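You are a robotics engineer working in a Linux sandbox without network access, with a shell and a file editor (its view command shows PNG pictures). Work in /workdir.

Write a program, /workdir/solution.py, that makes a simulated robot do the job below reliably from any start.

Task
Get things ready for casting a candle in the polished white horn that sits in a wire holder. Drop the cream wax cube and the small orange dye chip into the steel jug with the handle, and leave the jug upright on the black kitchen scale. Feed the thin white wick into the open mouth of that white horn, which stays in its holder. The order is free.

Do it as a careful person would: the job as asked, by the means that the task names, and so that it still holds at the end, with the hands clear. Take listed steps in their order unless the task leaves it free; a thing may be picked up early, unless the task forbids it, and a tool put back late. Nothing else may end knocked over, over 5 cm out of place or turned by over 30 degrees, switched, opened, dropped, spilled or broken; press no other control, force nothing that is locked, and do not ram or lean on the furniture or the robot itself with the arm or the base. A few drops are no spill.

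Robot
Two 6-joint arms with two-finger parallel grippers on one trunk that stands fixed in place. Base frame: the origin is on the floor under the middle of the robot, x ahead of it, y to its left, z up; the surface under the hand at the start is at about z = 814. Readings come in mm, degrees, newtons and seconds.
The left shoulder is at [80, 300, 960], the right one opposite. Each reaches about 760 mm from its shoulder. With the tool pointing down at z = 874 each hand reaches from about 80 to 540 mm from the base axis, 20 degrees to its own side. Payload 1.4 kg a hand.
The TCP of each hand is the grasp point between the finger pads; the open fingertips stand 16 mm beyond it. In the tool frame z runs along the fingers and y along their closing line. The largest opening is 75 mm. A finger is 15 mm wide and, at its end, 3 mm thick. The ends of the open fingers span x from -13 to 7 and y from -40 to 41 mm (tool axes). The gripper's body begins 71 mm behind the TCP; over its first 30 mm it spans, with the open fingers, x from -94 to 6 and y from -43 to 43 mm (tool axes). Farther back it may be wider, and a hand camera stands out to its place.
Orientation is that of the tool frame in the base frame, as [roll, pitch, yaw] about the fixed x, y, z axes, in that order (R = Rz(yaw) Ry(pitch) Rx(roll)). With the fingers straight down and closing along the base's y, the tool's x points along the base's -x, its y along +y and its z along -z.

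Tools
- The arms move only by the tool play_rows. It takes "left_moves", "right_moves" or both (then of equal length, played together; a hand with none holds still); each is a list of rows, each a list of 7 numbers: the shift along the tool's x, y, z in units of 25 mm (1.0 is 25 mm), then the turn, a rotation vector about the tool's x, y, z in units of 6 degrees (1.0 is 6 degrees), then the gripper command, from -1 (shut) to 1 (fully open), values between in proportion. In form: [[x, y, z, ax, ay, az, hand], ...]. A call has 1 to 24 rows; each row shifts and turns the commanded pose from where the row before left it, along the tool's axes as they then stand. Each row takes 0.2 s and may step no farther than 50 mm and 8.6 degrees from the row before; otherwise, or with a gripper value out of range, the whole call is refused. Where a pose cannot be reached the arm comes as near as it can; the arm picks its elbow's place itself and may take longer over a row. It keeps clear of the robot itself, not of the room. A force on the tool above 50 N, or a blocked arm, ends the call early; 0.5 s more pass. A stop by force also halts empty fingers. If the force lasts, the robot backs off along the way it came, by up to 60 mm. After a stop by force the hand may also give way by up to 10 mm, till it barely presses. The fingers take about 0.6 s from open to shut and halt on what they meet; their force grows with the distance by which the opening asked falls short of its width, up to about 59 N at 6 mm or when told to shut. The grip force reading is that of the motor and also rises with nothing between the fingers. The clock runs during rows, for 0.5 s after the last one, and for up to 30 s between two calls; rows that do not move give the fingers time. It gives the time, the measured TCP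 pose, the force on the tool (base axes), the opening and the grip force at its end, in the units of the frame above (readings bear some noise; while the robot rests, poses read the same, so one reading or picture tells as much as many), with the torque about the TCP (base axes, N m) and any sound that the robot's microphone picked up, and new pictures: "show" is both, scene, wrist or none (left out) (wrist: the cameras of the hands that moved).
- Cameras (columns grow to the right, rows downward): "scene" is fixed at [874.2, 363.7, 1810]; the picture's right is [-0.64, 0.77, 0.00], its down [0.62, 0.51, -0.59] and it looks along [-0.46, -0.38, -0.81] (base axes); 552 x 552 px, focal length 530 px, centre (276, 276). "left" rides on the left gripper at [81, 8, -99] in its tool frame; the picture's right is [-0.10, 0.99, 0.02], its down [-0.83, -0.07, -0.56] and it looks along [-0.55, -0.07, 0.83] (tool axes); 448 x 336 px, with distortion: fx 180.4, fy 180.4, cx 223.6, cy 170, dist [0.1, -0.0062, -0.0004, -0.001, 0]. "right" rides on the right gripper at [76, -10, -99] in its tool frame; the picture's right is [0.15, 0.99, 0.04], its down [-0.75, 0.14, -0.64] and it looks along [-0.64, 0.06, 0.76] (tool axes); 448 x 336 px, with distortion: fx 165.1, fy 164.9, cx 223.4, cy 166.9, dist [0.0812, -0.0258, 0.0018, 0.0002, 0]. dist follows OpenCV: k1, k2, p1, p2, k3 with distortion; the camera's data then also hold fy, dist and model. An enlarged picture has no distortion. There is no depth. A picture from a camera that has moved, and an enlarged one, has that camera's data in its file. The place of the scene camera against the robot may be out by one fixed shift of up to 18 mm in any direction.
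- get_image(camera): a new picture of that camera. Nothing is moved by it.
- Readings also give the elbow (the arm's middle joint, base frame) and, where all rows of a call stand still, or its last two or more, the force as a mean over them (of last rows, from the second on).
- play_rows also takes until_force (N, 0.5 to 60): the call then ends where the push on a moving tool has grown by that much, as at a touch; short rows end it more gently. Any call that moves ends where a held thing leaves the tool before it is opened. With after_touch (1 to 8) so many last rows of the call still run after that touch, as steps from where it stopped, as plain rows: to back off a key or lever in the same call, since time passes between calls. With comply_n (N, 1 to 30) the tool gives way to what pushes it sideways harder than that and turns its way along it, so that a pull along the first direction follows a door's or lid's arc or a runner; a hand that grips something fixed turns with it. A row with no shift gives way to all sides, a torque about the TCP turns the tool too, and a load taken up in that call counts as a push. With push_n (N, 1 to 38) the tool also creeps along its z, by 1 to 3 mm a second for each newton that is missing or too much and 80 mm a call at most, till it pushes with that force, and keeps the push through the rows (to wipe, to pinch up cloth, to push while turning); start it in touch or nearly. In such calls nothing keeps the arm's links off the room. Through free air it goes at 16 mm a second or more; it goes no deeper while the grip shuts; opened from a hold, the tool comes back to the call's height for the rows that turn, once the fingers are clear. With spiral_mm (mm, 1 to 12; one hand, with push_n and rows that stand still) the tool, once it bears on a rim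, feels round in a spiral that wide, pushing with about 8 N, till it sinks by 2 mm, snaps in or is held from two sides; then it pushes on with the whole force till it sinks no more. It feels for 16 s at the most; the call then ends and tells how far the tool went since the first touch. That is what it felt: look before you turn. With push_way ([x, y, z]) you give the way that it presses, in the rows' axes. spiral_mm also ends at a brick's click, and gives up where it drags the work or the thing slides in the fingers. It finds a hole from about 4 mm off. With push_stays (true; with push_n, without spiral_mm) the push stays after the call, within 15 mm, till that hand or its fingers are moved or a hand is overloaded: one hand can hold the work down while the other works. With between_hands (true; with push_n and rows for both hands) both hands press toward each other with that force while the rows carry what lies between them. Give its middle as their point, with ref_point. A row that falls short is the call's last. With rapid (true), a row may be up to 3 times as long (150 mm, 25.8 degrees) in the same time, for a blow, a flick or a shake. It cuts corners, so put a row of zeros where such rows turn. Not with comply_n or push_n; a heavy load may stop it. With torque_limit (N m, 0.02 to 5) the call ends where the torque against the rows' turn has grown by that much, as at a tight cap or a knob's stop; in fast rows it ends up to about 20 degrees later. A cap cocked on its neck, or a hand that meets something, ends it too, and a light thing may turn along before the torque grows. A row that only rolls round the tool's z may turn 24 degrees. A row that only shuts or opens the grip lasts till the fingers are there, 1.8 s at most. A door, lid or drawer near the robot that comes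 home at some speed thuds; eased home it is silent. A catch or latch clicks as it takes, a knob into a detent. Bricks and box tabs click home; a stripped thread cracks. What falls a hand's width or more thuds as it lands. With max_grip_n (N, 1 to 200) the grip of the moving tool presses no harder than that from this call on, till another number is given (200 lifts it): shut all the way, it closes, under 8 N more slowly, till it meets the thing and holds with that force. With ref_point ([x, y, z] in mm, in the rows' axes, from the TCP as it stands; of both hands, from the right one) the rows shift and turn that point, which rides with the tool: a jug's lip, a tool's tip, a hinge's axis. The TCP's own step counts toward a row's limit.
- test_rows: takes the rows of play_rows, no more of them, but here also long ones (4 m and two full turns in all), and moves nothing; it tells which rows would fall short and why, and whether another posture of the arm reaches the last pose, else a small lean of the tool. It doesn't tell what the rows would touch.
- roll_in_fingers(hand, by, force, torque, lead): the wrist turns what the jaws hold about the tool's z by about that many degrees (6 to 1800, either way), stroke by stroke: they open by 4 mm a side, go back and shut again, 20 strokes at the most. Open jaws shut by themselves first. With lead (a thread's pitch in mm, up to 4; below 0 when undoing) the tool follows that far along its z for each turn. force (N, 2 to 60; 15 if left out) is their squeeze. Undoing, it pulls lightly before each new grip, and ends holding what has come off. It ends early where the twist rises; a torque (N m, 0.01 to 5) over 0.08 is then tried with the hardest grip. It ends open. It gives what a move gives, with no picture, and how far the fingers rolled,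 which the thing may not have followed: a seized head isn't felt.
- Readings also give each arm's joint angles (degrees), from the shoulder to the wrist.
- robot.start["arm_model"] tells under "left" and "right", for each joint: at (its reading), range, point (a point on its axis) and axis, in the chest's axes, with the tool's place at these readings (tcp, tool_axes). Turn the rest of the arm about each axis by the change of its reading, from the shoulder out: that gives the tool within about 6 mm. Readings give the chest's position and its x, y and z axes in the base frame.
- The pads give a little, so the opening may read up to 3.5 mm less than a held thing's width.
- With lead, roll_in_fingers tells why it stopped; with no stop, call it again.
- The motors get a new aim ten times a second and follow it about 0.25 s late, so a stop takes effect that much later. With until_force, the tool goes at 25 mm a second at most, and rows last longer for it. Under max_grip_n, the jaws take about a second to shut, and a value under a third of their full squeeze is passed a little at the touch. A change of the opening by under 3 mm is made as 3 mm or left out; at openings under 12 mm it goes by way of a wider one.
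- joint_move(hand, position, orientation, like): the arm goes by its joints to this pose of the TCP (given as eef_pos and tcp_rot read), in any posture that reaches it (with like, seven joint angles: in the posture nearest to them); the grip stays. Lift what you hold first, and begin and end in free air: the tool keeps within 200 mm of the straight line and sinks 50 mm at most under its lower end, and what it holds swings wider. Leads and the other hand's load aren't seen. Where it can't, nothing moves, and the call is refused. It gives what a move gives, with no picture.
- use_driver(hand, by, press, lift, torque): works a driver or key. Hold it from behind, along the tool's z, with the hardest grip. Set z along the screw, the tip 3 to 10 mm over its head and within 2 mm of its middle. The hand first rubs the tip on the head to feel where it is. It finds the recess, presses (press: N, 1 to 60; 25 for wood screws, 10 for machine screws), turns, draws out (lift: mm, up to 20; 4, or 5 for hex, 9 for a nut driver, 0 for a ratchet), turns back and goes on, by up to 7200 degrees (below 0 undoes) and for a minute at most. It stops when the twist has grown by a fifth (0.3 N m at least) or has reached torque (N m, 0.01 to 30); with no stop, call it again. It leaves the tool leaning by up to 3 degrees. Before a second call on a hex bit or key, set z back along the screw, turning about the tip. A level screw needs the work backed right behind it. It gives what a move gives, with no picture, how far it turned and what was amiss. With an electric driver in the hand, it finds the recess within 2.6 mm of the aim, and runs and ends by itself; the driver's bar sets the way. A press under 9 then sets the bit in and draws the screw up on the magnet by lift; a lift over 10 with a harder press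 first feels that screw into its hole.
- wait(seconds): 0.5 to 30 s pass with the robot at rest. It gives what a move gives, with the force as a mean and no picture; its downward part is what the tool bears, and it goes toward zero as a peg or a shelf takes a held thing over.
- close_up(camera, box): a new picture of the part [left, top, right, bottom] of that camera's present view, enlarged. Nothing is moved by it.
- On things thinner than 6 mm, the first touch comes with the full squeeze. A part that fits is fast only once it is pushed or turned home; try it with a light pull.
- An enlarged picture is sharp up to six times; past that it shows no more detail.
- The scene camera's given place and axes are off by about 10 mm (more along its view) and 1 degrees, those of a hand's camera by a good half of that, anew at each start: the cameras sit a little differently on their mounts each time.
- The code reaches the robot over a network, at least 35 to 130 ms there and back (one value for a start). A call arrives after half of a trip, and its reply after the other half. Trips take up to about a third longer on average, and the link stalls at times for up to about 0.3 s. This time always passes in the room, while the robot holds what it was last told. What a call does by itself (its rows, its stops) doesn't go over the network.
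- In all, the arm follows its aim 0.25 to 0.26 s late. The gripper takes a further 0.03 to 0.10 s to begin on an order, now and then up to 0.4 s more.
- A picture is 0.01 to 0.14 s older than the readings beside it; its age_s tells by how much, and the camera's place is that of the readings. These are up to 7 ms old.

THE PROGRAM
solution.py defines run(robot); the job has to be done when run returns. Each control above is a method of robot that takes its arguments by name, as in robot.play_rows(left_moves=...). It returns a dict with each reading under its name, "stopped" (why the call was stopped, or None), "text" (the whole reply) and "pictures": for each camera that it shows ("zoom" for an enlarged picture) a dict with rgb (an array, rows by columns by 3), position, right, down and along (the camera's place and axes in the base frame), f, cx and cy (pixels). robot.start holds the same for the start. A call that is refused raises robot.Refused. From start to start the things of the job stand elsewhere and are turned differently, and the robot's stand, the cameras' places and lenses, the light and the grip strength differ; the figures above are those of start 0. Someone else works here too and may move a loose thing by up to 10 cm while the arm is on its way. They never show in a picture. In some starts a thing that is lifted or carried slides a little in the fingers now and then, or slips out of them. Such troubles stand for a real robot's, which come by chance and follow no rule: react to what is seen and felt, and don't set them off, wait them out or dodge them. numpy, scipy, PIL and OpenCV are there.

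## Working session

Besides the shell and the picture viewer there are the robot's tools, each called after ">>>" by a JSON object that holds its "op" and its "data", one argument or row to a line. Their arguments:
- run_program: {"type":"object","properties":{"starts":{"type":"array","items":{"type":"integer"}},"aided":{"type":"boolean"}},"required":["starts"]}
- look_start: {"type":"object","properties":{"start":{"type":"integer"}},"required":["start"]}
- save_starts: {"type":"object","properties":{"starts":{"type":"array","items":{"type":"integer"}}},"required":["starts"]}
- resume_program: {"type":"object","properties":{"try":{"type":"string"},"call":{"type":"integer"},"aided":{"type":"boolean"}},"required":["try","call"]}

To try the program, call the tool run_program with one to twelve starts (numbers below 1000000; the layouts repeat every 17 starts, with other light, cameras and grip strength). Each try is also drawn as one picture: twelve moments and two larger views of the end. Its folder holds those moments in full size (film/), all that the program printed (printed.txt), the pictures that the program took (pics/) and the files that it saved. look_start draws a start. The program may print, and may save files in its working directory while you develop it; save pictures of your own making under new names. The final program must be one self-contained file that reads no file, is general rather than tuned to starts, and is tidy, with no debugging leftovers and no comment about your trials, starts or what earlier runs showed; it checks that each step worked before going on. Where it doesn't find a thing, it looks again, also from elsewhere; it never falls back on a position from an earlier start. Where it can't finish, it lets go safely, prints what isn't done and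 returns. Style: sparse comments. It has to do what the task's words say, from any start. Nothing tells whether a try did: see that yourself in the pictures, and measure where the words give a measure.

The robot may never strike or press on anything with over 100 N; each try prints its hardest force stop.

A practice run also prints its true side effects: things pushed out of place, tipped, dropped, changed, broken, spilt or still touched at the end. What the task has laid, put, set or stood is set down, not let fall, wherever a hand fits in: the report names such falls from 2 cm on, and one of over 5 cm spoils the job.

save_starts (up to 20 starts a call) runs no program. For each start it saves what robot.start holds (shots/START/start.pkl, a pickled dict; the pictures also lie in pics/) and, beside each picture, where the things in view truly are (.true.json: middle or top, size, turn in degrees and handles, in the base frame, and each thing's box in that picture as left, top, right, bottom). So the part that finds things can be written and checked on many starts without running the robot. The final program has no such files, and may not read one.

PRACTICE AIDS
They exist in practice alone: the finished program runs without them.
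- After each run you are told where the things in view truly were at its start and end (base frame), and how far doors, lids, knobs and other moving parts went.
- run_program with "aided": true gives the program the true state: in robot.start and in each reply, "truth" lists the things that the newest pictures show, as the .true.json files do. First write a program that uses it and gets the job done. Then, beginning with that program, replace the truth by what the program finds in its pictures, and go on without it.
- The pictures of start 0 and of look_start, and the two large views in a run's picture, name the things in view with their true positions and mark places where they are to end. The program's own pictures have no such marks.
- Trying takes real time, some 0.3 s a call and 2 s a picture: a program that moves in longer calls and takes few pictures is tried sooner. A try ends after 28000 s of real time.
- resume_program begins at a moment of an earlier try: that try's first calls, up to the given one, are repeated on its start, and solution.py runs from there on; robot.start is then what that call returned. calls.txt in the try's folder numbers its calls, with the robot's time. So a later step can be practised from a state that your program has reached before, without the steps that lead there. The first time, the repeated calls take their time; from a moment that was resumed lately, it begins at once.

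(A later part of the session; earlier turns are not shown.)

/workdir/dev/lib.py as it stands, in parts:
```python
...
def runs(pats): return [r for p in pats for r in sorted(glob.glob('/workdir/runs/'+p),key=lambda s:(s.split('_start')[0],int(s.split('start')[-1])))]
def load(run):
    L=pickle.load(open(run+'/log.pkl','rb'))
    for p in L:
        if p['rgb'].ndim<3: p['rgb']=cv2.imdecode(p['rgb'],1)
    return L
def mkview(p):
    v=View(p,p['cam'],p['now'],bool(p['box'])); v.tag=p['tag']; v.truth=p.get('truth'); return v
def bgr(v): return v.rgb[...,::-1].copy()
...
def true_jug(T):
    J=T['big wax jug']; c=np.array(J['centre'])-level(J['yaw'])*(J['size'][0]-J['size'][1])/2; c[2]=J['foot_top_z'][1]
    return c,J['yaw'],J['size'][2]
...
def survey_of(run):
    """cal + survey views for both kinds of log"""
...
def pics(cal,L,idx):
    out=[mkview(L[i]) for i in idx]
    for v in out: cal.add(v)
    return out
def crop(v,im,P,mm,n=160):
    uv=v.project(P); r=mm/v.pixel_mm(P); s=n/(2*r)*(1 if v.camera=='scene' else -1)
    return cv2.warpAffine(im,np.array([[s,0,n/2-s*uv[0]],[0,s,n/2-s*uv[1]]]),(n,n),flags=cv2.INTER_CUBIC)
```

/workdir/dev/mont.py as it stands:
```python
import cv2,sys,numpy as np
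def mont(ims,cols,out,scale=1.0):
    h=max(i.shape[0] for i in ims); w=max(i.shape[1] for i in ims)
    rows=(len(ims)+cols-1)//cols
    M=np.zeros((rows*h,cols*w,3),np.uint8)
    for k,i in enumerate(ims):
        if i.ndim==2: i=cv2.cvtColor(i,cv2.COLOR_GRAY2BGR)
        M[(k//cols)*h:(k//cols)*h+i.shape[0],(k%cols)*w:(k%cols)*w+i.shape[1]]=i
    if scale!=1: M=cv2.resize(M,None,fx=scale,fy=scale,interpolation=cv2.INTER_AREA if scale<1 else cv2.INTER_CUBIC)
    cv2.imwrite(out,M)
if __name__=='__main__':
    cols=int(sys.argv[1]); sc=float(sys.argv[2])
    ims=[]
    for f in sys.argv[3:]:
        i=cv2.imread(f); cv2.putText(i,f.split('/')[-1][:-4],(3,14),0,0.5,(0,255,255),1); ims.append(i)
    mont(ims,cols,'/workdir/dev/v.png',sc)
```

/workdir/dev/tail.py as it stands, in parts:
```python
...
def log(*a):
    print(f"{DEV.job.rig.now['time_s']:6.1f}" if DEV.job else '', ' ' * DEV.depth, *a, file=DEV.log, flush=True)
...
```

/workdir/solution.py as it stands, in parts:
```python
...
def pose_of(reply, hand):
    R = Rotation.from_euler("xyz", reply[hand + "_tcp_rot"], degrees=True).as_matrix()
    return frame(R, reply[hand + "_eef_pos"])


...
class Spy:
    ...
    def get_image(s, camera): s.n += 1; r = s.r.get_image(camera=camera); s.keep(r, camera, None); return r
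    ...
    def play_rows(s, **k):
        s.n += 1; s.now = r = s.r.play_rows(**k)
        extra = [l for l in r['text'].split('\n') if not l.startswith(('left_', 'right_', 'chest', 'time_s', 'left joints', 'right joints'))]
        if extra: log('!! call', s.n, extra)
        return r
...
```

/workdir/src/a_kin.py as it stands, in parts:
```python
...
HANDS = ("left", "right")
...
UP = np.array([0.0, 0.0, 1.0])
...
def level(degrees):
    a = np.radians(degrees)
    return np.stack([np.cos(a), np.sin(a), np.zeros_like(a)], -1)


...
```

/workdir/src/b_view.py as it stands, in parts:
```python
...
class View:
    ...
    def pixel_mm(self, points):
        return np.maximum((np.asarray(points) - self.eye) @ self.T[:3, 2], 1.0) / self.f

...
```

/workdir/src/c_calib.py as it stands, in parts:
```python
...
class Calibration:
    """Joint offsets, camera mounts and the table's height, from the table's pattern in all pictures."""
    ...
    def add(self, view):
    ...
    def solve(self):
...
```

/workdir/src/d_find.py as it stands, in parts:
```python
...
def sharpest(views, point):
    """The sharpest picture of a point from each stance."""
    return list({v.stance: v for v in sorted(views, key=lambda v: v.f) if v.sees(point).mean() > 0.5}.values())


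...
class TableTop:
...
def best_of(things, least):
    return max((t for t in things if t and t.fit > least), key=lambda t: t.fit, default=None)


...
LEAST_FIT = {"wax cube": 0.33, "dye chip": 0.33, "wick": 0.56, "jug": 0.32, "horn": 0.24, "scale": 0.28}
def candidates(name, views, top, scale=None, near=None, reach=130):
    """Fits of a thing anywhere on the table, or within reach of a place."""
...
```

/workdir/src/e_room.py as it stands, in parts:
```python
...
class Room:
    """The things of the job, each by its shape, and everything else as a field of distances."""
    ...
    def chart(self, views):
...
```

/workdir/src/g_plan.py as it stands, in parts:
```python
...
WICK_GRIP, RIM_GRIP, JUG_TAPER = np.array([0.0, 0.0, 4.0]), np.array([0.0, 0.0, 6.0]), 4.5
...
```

```bash
cd /workdir && cat > /tmp/t.py <<'E'
exec(open('/workdir/dev/lib.py').read())
import re
ims=[]
for run in runs(['014_start51','013_start50','013_start34']):
    cal,V,T=survey_of(run); L=load(run); txt=open(run+'/log.txt').read()
    end=int(re.findall(r'jaws 30 .* call (\d+)',txt)[-1]); idx=[i for i,p in enumerate(L) if p['call']<end][-3:]
    for v in pics(cal,L,idx): ims.append(crop(v,bgr(v),true_jug(L[idx[-1]]['truth'])[0]-30*UP,110,300))
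run=runs(['014_start55'])[0]; cal,V,T=survey_of(run); L=load(run)
W=pics(cal,L,range(169,197)); P=np.array([430,-66,870.]); S=sorted(sharpest(W,P),key=lambda v:(v.camera!='scene',v.pixel_mm(P)))
ims+=[crop(v,bgr(v),P,120,300) for v in S[:3]]
cv2.imwrite('/workdir/dev/v.png',np.hstack([np.vstack(ims[i:i+3]) for i in range(0,len(ims),3)]))
E
python /tmp/t.py
```

```text
(no output)
```

View /workdir/dev/v.png

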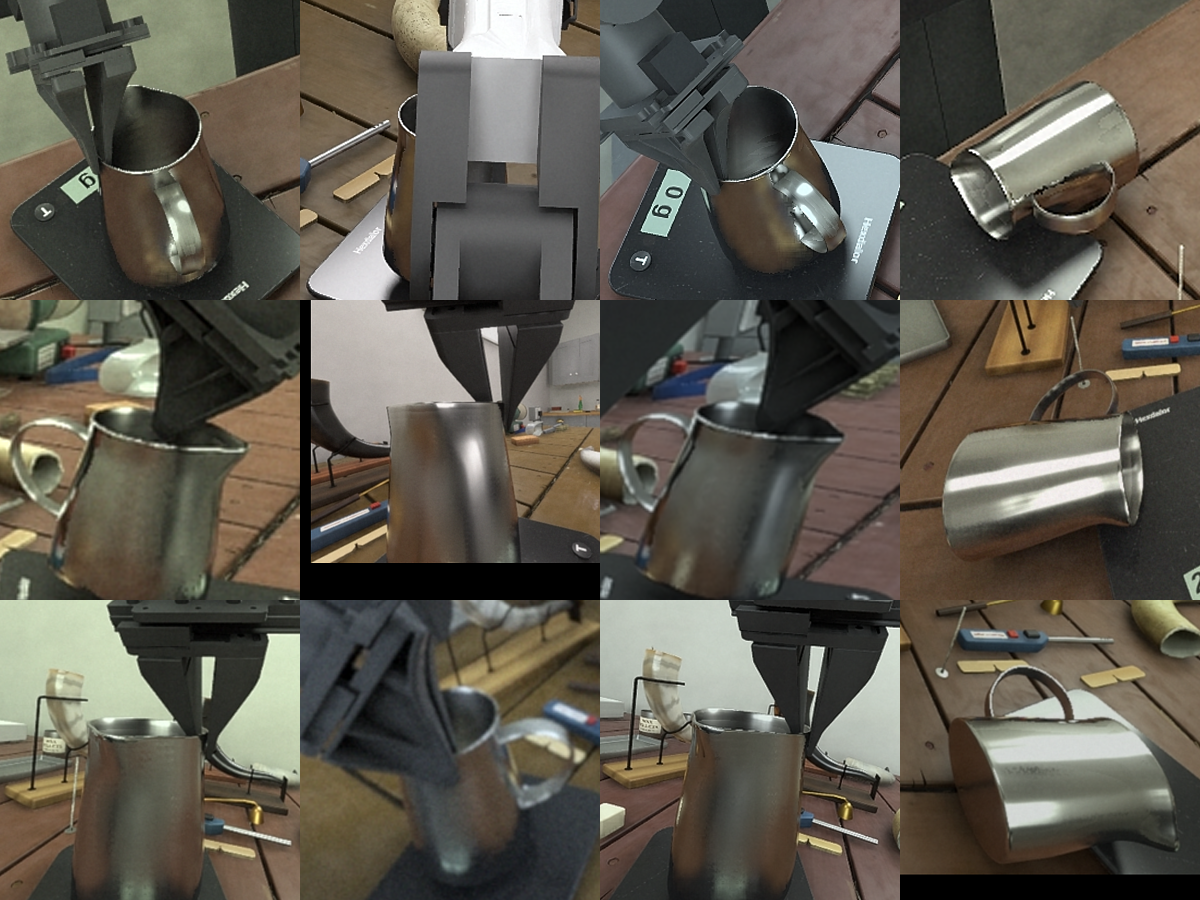

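```bash
cd /workdir && grep -E "jaws 0|!!" runs/011_start20/log.txt runs/014_start51/log.txt | cut -c1-150; grep -B3 -A2 "left the tool" runs/005_start6/log.txt | cut -c1-250; cat > dev/lift_test.py <<'E'
def run(robot):
    now = robot.start; hand = min(HANDS, key=lambda h: now[h + '_opening']); R = pose_of(now, hand)[:3, :3]
    def show(tag):
        J = [t for t in robot.get_image(camera='scene')['truth'] if t['name'] == 'big wax jug']
        print(tag, now['time_s'], now[hand + '_eef_pos'], now[hand + '_opening'], now[hand + '_finger_force'], now[hand + '_ft_force'][2], J and (J[0]['centre'], J[0]['foot_top_z']), (now['stopped'] or '')[:60])
    show('0')
    for k in range(8):
        now = robot.play_rows(**{hand + '_moves': [[*map(float, R.T @ UP * 5 / 25), 0, 0, 0, -1]] * 2}); show('up')
        if now['stopped']: return
    for k in range(6):
        now = robot.play_rows(**{hand + '_moves': [[*map(float, R.T @ level(90) * s * 12 / 25), 0, 0, 0, -1] for s in (-1, -1, -1, -1, 0, 1, 1, 1, 1)]}); show('side')
        if now['stopped']: return
E
cat src/a_kin.py dev/lift_test.py > solution.py
```

```text
runs/011_start20/log.txt:  50.4   jaws 0 -> 1.2 27.5 call 43
runs/011_start20/log.txt:  86.2   jaws 0 -> 27.9 16.6 call 71
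runs/011_start20/log.txt:  98.2    !! call 80 ['heard: thud']
runs/011_start20/log.txt: 116.2   jaws 0 -> 13.5 16.0 call 95
runs/011_start20/log.txt: 129.0    !! call 104 ['heard: thud']
runs/011_start20/log.txt: 147.5   jaws 0 -> 6.6 54.1 call 124
runs/011_start20/log.txt: 148.8   !! call 126 ['stopped in row 7 (left hand): the held thing left the tool; the commanded pose is now the measured one
runs/011_start20/log.txt: 197.7   jaws 0 -> 6.3 54.4 call 173
runs/011_start20/log.txt: 199.0   !! call 175 ['stopped in row 7 (left hand): the held thing left the tool; the commanded pose is now the measured one
runs/011_start20/log.txt: 248.3   jaws 0 -> 6.6 54.2 call 222
runs/011_start20/log.txt: 251.7    !! call 225 ['stopped in row 2 (left hand): the held thing left the tool; the commanded pose is now the measured on
runs/011_start20/log.txt: 300.6   jaws 0 -> 6.6 53.6 call 272
runs/014_start51/log.txt:  50.2   jaws 0 -> 13.7 17.1 call 45
runs/014_start51/log.txt: 114.3   jaws 0 -> 13.7 16.9 call 98
runs/014_start51/log.txt: 153.6   jaws 0 -> 9.5 59.3 call 131
runs/014_start51/log.txt: 298.3   jaws 0 -> 31.9 16.4 call 245
runs/014_start51/log.txt: 300.9    !! call 248 ['heard: thud']
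runs/014_start51/log.txt: 372.8   jaws 0 -> 28.1 16.6 call 300
runs/014_start51/log.txt: 385.7    !! call 309 ['heard: thud']
runs/014_start51/log.txt: 487.4   jaws 0 -> 7.6 59.0 call 397
runs/014_start51/log.txt: 493.1   !! call 402 ['stopped in row 6 (right hand): the held thing left the tool; the commanded pose is now the measured on
runs/014_start51/log.txt: 563.1   jaws 0 -> 6.5 59.6 call 456
lift55 109.2 left pos [358.9 249.5 974.2] lag [-14.6   2.4 -23. ] F [-2.0, 0.7, -8.4] open 4.8 51.0
qlag [-0.3  1.1  1.9  2.2 -0.7  0.2] [ -7.  -20.3 126.1  29.6   6.7   6.7]
   T big wax jug [365.0, 207.0, 914.0] -13.0 6 [843.0, 986.0] [144.0, 99.0, 127.0]
   !! stopped in row 10 (left hand): the held thing left the tool; the commanded pose is now the measured one ['stopped in row 10 (left hand): the held thing left the tool; the commanded pose is now the measured one']
carried 112.4 left pos [400.3 128.5 997.3] lag [ 0. -0. -0.] F [0.3, -0.1, -0.3] open 0.0 39.2
qlag [ 0.  0.  0. -0. -0. -0.] [-26.4  -5.8 114.8  26.6   0.9   0.6]
```

>>> {"op": "resume_program", "data": {
  "try": "011_start20",
  "call": 124,
  "aided": true
}}

```text
start 20: the program crashed; ended at 148 s after 0 calls; force stops 0; side effects: jug big is still touched; picture: runs/015_start20/film.png
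truly, at the start (base frame, mm): wax cube middle [456.0, 29.0, 822.0], turned 132.0 degrees; big wax jug middle [485.0, 202.0, 872.0], turned 120.0 degrees; dye chip middle [417.0, -78.0, 814.0], turned -69.0 degrees; kitchen scale pan top [441.0, -218.0, 826.0], turned -113.0 degrees; tabbed wick middle [583.0, -91.0, 860.0], turned -112.0 degrees; polished horn middle [780.0, -58.0, 946.0], turned -20.0 degrees; kitchen scale middle [425.0, -211.0, 818.0], turned -113.0 degrees; kitchen scale tare button middle [330.0, -227.0, 827.0], slid to -0.0 (shut 0.0, open 2.0); slotted wick bar middle [562.0, -315.0, 812.0], turned -116.0 degrees; funnel middle [484.0, -492.0, 869.0], turned 111.0 degrees; lighter button middle [626.0, -271.0, 832.0], slid to -0.0 (shut 0.0, open 6.0); slotted wick bar middle [591.0, -189.0, 812.0], turned -94.0 degrees; dye tray middle [611.0, 232.0, 813.0], turned -62.0 degrees; lighter safety slide middle [629.0, -245.0, 831.0], slid to -0.0 (shut 0.0, open 6.0); long lighter middle [624.0, -286.0, 819.0], turned -96.0 degrees; cow horn middle [297.0, -593.0, 827.0], turned -110.0 degrees
truly, at the end (base frame, mm): wax cube middle [506.0, 175.0, 827.0], turned 154.0 degrees; big wax jug middle [484.0, 204.0, 873.0], turned 116.0 degrees; kitchen scale pan top [441.0, -218.0, 826.0], turned -113.0 degrees; tabbed wick middle [692.0, -29.0, 992.0], turned -95.0 degrees; polished horn middle [780.0, -58.0, 946.0], turned -20.0 degrees; dye tray middle [611.0, 232.0, 813.0], turned -62.0 degrees; wax tray middle [774.0, 167.0, 818.0], turned -95.0 degrees; kitchen scale tare button middle [330.0, -227.0, 827.0], slid to -0.0 (shut 0.0, open 2.0); funnel middle [484.0, -492.0, 869.0], turned 111.0 degrees; kitchen scale middle [425.0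, -211.0, 818.0], turned -113.0 degrees; cow horn middle [297.0, -593.0, 827.0], turned -110.0 degrees; slotted wick bar middle [562.0, -315.0, 812.0], turned -116.0 degrees; stirring stick middle [609.0, 551.0, 812.0], turned -118.0 degrees; oak horn stand middle [776.0, -57.0, 902.0], turned -20.0 degrees; lighter button middle [626.0, -271.0, 832.0], slid to -0.0 (shut 0.0, open 6.0); lighter safety slide middle [629.0, -245.0, 831.0], slid to -0.0 (shut 0.0, open 6.0)
truly, parts that move: kitchen scale tare button slides from 0 (shut) to 2 (open) mm: -0 at the start, -0 to -0 on the way, -0 at the end; lighter button slides from 0 (shut) to 6 (open) mm: -0 at the start, -0 to -0 on the way, -0 at the end; lighter safety slide slides from 0 (shut) to 6 (open) mm: -0 at the start, -0 to -0 on the way, -0 at the end
Traceback (most recent call last):
  File "solution.py", line 141, in run
    now = robot.start; hand = min(HANDS, key=lambda h: now[h + '_opening']); R = pose_of(now, hand)[:3, :3]
                                                                                 ^^^^^^^
NameError: name 'pose_of' is not defined
```

```bash
cd /workdir && cat src/a_kin.py src/b_view.py dev/lift_test.py > solution.py
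```

```text
(no output)
```

>>> {"op": "resume_program", "data": {
  "try": "011_start20",
  "call": 124,
  "aided": true
}}

```text
start 20: the program ran to its end; ended at 171 s after 29 calls; force stops 0; side effects: jug big is still touched; picture: runs/016_start20/film.png
truly, at the start (base frame, mm): wax cube middle [456.0, 29.0, 822.0], turned 132.0 degrees; big wax jug middle [485.0, 202.0, 872.0], turned 120.0 degrees; dye chip middle [417.0, -78.0, 814.0], turned -69.0 degrees; kitchen scale pan top [441.0, -218.0, 826.0], turned -113.0 degrees; tabbed wick middle [583.0, -91.0, 860.0], turned -112.0 degrees; polished horn middle [780.0, -58.0, 946.0], turned -20.0 degrees; kitchen scale middle [425.0, -211.0, 818.0], turned -113.0 degrees; kitchen scale tare button middle [330.0, -227.0, 827.0], slid to -0.0 (shut 0.0, open 2.0); slotted wick bar middle [562.0, -315.0, 812.0], turned -116.0 degrees; funnel middle [484.0, -492.0, 869.0], turned 111.0 degrees; lighter button middle [626.0, -271.0, 832.0], slid to -0.0 (shut 0.0, open 6.0); slotted wick bar middle [591.0, -189.0, 812.0], turned -94.0 degrees; dye tray middle [611.0, 232.0, 813.0], turned -62.0 degrees; lighter safety slide middle [629.0, -245.0, 831.0], slid to -0.0 (shut 0.0, open 6.0); long lighter middle [624.0, -286.0, 819.0], turned -96.0 degrees; cow horn middle [297.0, -593.0, 827.0], turned -110.0 degrees
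truly, at the end (base frame, mm): big wax jug middle [475.0, 208.0, 924.0], turned 118.0 degrees; kitchen scale pan top [441.0, -218.0, 826.0], turned -113.0 degrees; tabbed wick middle [692.0, -29.0, 992.0], turned -95.0 degrees; polished horn middle [780.0, -58.0, 946.0], turned -20.0 degrees; dye tray middle [611.0, 232.0, 813.0], turned -62.0 degrees; wax tray middle [774.0, 167.0, 818.0], turned -95.0 degrees; kitchen scale tare button middle [330.0, -227.0, 827.0], slid to -0.0 (shut 0.0, open 2.0); funnel middle [484.0, -492.0, 869.0], turned 111.0 degrees; kitchen scale middle [425.0, -211.0, 818.0], turned -113.0 degrees; cow horn middle [297.0, -593.0, 827.0], turned -110.0 degrees; slotted wick bar middle [562.0, -315.0, 812.0], turned -116.0 degrees; lighter button middle [626.0, -271.0, 832.0], slid to -0.0 (shut 0.0, open 6.0); lighter safety slide middle [629.0, -245.0, 831.0], slid to -0.0 (shut 0.0, open 6.0); oak horn stand middle [776.0, -57.0, 902.0], turned -20.0 degrees; slotted wick bar middle [591.0, -189.0, 812.0], turned -94.0 degrees; long lighter middle [624.0, -286.0, 819.0], turned -96.0 degrees
truly, parts that move: kitchen scale tare button slides from 0 (shut) to 2 (open) mm: -0 at the start, -0 to -0 on the way, -0 at the end; lighter button slides from 0 (shut) to 6 (open) mm: -0 at the start, -0 to -0 on the way, -0 at the end; lighter safety slide slides from 0 (shut) to 6 (open) mm: -0 at the start, -0 to -0 on the way, -0 at the end
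0 147.5 [519.5, 212.2, 934.2] 6.6 53.8 0.6 ([484.0, 204.0, 873.0], [808.0, 937.0]) 
up 148.6 [517.8, 212.8, 934.6] 6.6 54.3 -2.6 ([482.0, 205.0, 873.0], [809.0, 936.0]) 
up 149.7 [513.1, 213.6, 935.5] 6.6 53.6 -4.7 ([475.0, 206.0, 874.0], [809.0, 939.0]) 
up 150.7 [508.3, 216.1, 936.9] 6.3 54.0 -6.4 ([468.0, 207.0, 876.0], [809.0, 944.0]) 
up 151.8 [509.1, 215.8, 943.0] 6.3 54.0 -7.2 ([469.0, 207.0, 883.0], [814.0, 951.0]) 
up 152.9 [510.4, 215.6, 951.4] 6.3 53.9 -7.2 ([470.0, 207.0, 891.0], [823.0, 959.0]) 
up 154.0 [510.8, 215.5, 960.3] 6.3 54.0 -6.1 ([471.0, 207.0, 900.0], [832.0, 968.0]) 
up 155.1 [511.4, 215.8, 971.6] 6.3 53.5 -5.9 ([471.0, 207.0, 911.0], [843.0, 979.0]) 
up 156.2 [512.4, 216.2, 981.0] 6.3 54.2 -6.6 ([472.0, 207.0, 921.0], [852.0, 989.0]) 
side 158.7 [512.9, 217.1, 982.0] 6.3 53.8 -6.5 ([473.0, 209.0, 922.0], [853.0, 990.0]) 
side 161.2 [513.7, 216.2, 982.7] 6.3 53.8 -4.4 ([474.0, 207.0, 922.0], [854.0, 991.0]) 
side 163.7 [514.2, 217.0, 983.8] 6.3 54.3 -2.7 ([475.0, 208.0, 923.0], [855.0, 991.0]) 
side 166.1 [513.9, 216.4, 983.6] 6.3 53.9 -5.1 ([474.0, 208.0, 923.0], [855.0, 991.0]) 
side 168.6 [514.0, 216.3, 983.7] 6.3 54.2 -5.5 ([474.0, 207.0, 923.0], [855.0, 991.0]) 
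side 171.1 [514.3, 216.5, 984.5] 6.3 53.9 -4.5 ([475.0, 208.0, 924.0], [856.0, 991.0])
```

```bash
cd /workdir
cat > /tmp/m.py <<'E'
exec(open('/workdir/dev/lib.py').read())
import resource,tracemalloc
def mem(t): print(t, resource.getrusage(0).ru_maxrss//1024, [x>>20 for x in tracemalloc.get_traced_memory()]); tracemalloc.reset_peak()
run=runs(['014_start60'])[0]; L=pickle.load(open(run+'/log.pkl','rb'))[:31]
for p in L: p['rgb']=cv2.imdecode(p['rgb'],1)
tracemalloc.start(); mem('load')
cal=Calibration(dict(L[0]['now'],pictures={p['cam']:p for p in L[:3]})); V=[mkview(p) for p in L[3:]]
for v in V: cal.add(v)
mem('views'); cal.solve(); mem('solve'); room=Room(); room.top=TableTop(V,cal.table); mem('top')
for n in LEAST_FIT: room.things[n]=best_of(candidates(n,V,room.top),0); mem(n)
room.chart(V); mem('chart')
E
python /tmp/m.py; grep -E "FAULT|cands dye" runs/014_start57/log.txt | cut -c1-150;  grep -E -B12 "met something|== back" runs/014_start51/log.txt | grep -E -A4 "choose jug" | cut -c1-170 | sed -n 1,40p
```

```text
load 127 [0, 0]
views 148 [25, 38]
solve 201 [65, 86]
top 214 [68, 99]
wax cube 297 [68, 155]
dye chip 311 [68, 155]
wick 311 [68, 155]
jug 325 [68, 155]
horn 325 [68, 156]
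scale 325 [68, 101]
chart 374 [86, 238]
  21.0  cands dye chip 28 [548.4  71.6 823.2] fit 0.63 err [ 0.4  0.6 -0.8] dyaw -4 size [12.1 12.7  9.1]
  51.4    FAULT dropped wax cube at [353.2 123.3 981.7]
  86.6  cands dye chip 28 [548.5  71.5 823. ] fit 0.65 err [ 0.5  0.5 -1. ] dyaw -3 size [11.7 12.1  8.7]
 121.9    FAULT dropped dye chip at [ 380.9  204.7 1006.2]
 153.7  cands dye chip 28 [ 697.  -287.8  823.2] fit 0.06 err [ 328.  -491.8   -7.8] dyaw -2 size [13.7 12.4  9.1] | [919.7 -98.5 823.4] fit 0.05 err 
 196.6   FAULT dropped jug at [ 429.3   -9.2 1001.4]
 227.7  cands dye chip 28 [ 696.1 -287.6  823.2] fit 0.08 err [ 327.1 -491.6   -7.8] dyaw 11 size [12.8 11.8  9.1] | [917.7 -69.  823.5] fit 0.06 err 
 332.0  cands dye chip 28 [ 697.9 -288.3  823.4] fit 0.08 err [ 328.9 -492.3   -7.6] dyaw -40 size [13.7 12.2  9.4] | [459.6 418.1 823.3] fit 0.06 err
 371.8  cands dye chip 28 [921.2 -99.3 823.4] fit 0.05 err [ 552.2 -303.3   -7.6] dyaw -43 size [13.6 13.9  9.5] | [ 686.1 -285.1  823. ] fit 0.05 err
 133.6   choose jug right at [415.4 247.4 930.2] t60 off-12 o30 room-1 cost69
 141.4   travel right [ 414.8  246.9 1007.2] lag [-0.6 -0.4  6.9] open 30.4
 141.4   refit jug slr pic 83 [389.9 278.5 941.2] fit 0.39 err [ 0.9 -1.6  1.2] dyaw -4
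 141.4   cands jug slr [391.5 279.2 940.9] fit 0.41 err [ 2.6 -0.9  0.9] dyaw -30 | [413.8 304.4 934.3] fit 0.19 err [24.9 24.3 -5.7] dyaw -158
 141.4   choose jug right at [409.6 243.4 931.9] t60 off-23 o30 room-2 cost72
 143.9   travel right [ 408.9  243.5 1003.9] lag [-0.6  0.1  2. ] open 30.4
 146.6   settle [-1.4 -0.5 -4.8] F [5.2, 12.7, 1.9] open 30.4
 146.6   refit jug slr pic 86 [390.9 279.3 939.8] fit 0.39 err [ 2.  -0.8 -0.2] dyaw -33
 152.3   settle [-1.6 -1.7 -6. ] F [2.5, 6.4, 1.3] open 30.4
--
 213.3   choose jug right at [419.1 247.9 930.7] t60 off-3 o30 room-2 cost70
 222.8   travel right [ 420.5  248.4 1004.2] lag [1.5 0.6 3.5] open 30.4
 222.8   refit jug slr pic 120 [390.1 275.1 940.7] fit 0.36 err [ 0.8 -1.1  0.7] dyaw 3
 222.8   cands jug slr [390.8 275.  940.4] fit 0.34 err [ 1.6 -1.1  0.4] dyaw -40 | [411.4 306.4 935.7] fit 0.16 err [22.1 30.3 -4.3] dyaw -71
 222.8   choose jug right at [420.4 248.9 931.6] t60 off-0 o30 room-2 cost71
 224.8   travel right [ 419.4  248.7 1001.8] lag [-1.  -0.2  0.1] open 30.4
 227.4   settle [ 1.5 -0.1  0.9] F [2.3, 4.4, -0.9] open 30.4
 227.4   refit jug slr pic 123 [392.2 274.4 942.4] fit 0.31 err [ 2.9 -1.7  2.4] dyaw 2
 233.1   settle [-1.8 -4.6 -8.6] F [4.2, 7.6, 2.4] open 30.4
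--
 389.0  choose jug left at [375.  308.5 932.1] t36 off16 o30 room10 cost6
 389.0  == jug call 313 pic 197
 393.6    jaws 75 -> 74.9 0.1 call 315
 395.5   refit scale slr pic 200 [ 481.7 -268.8  830.9] fit 0.51 err [-0.3  2.2 -1.1]
 395.5   choose jug right at [418.3 241.6 930.3] t60 off-6 o30 room-1 cost68
 402.8   travel right [ 418.   242.  1003.9] lag [-0.4  0.5  3.6] open 30.8
 402.8   refit jug slr pic 203 [390.2 271.9 940.2] fit 0.44 err [ 0.6 -0.2  0.2] dyaw 3
 402.8   choose jug right at [419.5 244.3 931.2] t60 off-2 o30 room-2 cost70
 404.8   travel right [ 418.9  245.4 1003.7] lag [-0.6  1.2  2.5] open 30.8
 406.4   settle [0.4 0.1 1.4] F [7.0, 12.4, 1.8] open 30.8
 406.4   refit jug slr pic 206 [390.  271.3 940.5] fit 0.35 err [ 0.4 -0.8  0.5] dyaw -1
 412.3   settle [-3.2 -3.7 -8.6] F [3.6, 6.4, 1.0] open 30.8
--
 479.2   choose jug right at [410.8 237.3 936.4] t54 off-11 o30 room1 cost47
 479.2   travel right [ 411.3  236.3 1007.1] lag [ 0.5 -0.9  0.7] open 30.0
 479.2   refit jug slr pic 246 [386.1 268.  944.9] fit 0.51 err [-2.8 -0.1  4.9] dyaw -2
 479.2   choose jug right at [411.2 237.5 936.4] t54 off-10 o30 room1 cost47
 481.3   travel right [ 412.8  237.7 1003.6] lag [ 1.6  0.2 -2.8] open 30.0
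 483.0   settle [-0.   0.4  1.8] F [0.0, -2.7, -1.1] open 30.0
 483.0   refit jug slr pic 249 [386.1 268.5 945.1] fit 0.36 err [-2.8  0.4  5.1] dyaw -4
```

```bash
cd /workdir && wc -l src/*.py && cat dev/mk.sh dev/mkf.sh
```

```text
  139 src/a_kin.py
  175 src/b_view.py
  301 src/c_calib.py
  386 src/d_find.py
  118 src/e_room.py
  170 src/f_rig.py
  233 src/g_plan.py
  365 src/h_job.py
 1887 total
#!/bin/bash
cd /workdir; cat src/*.py > solution.py; for f in "$@"; do cat dev/$f.py >> solution.py; done; python -c "import solution" && wc -l solution.py; rm -rf __pycache__
#!/bin/bash
# mkf.sh "only=('wick',), drop=('wick',)"
cd /workdir; dev/mk.sh tail fault; sed -i "s/^#CONF/FAULT.update($1)/" solution.py; grep -n '^FAULT' solution.py
```

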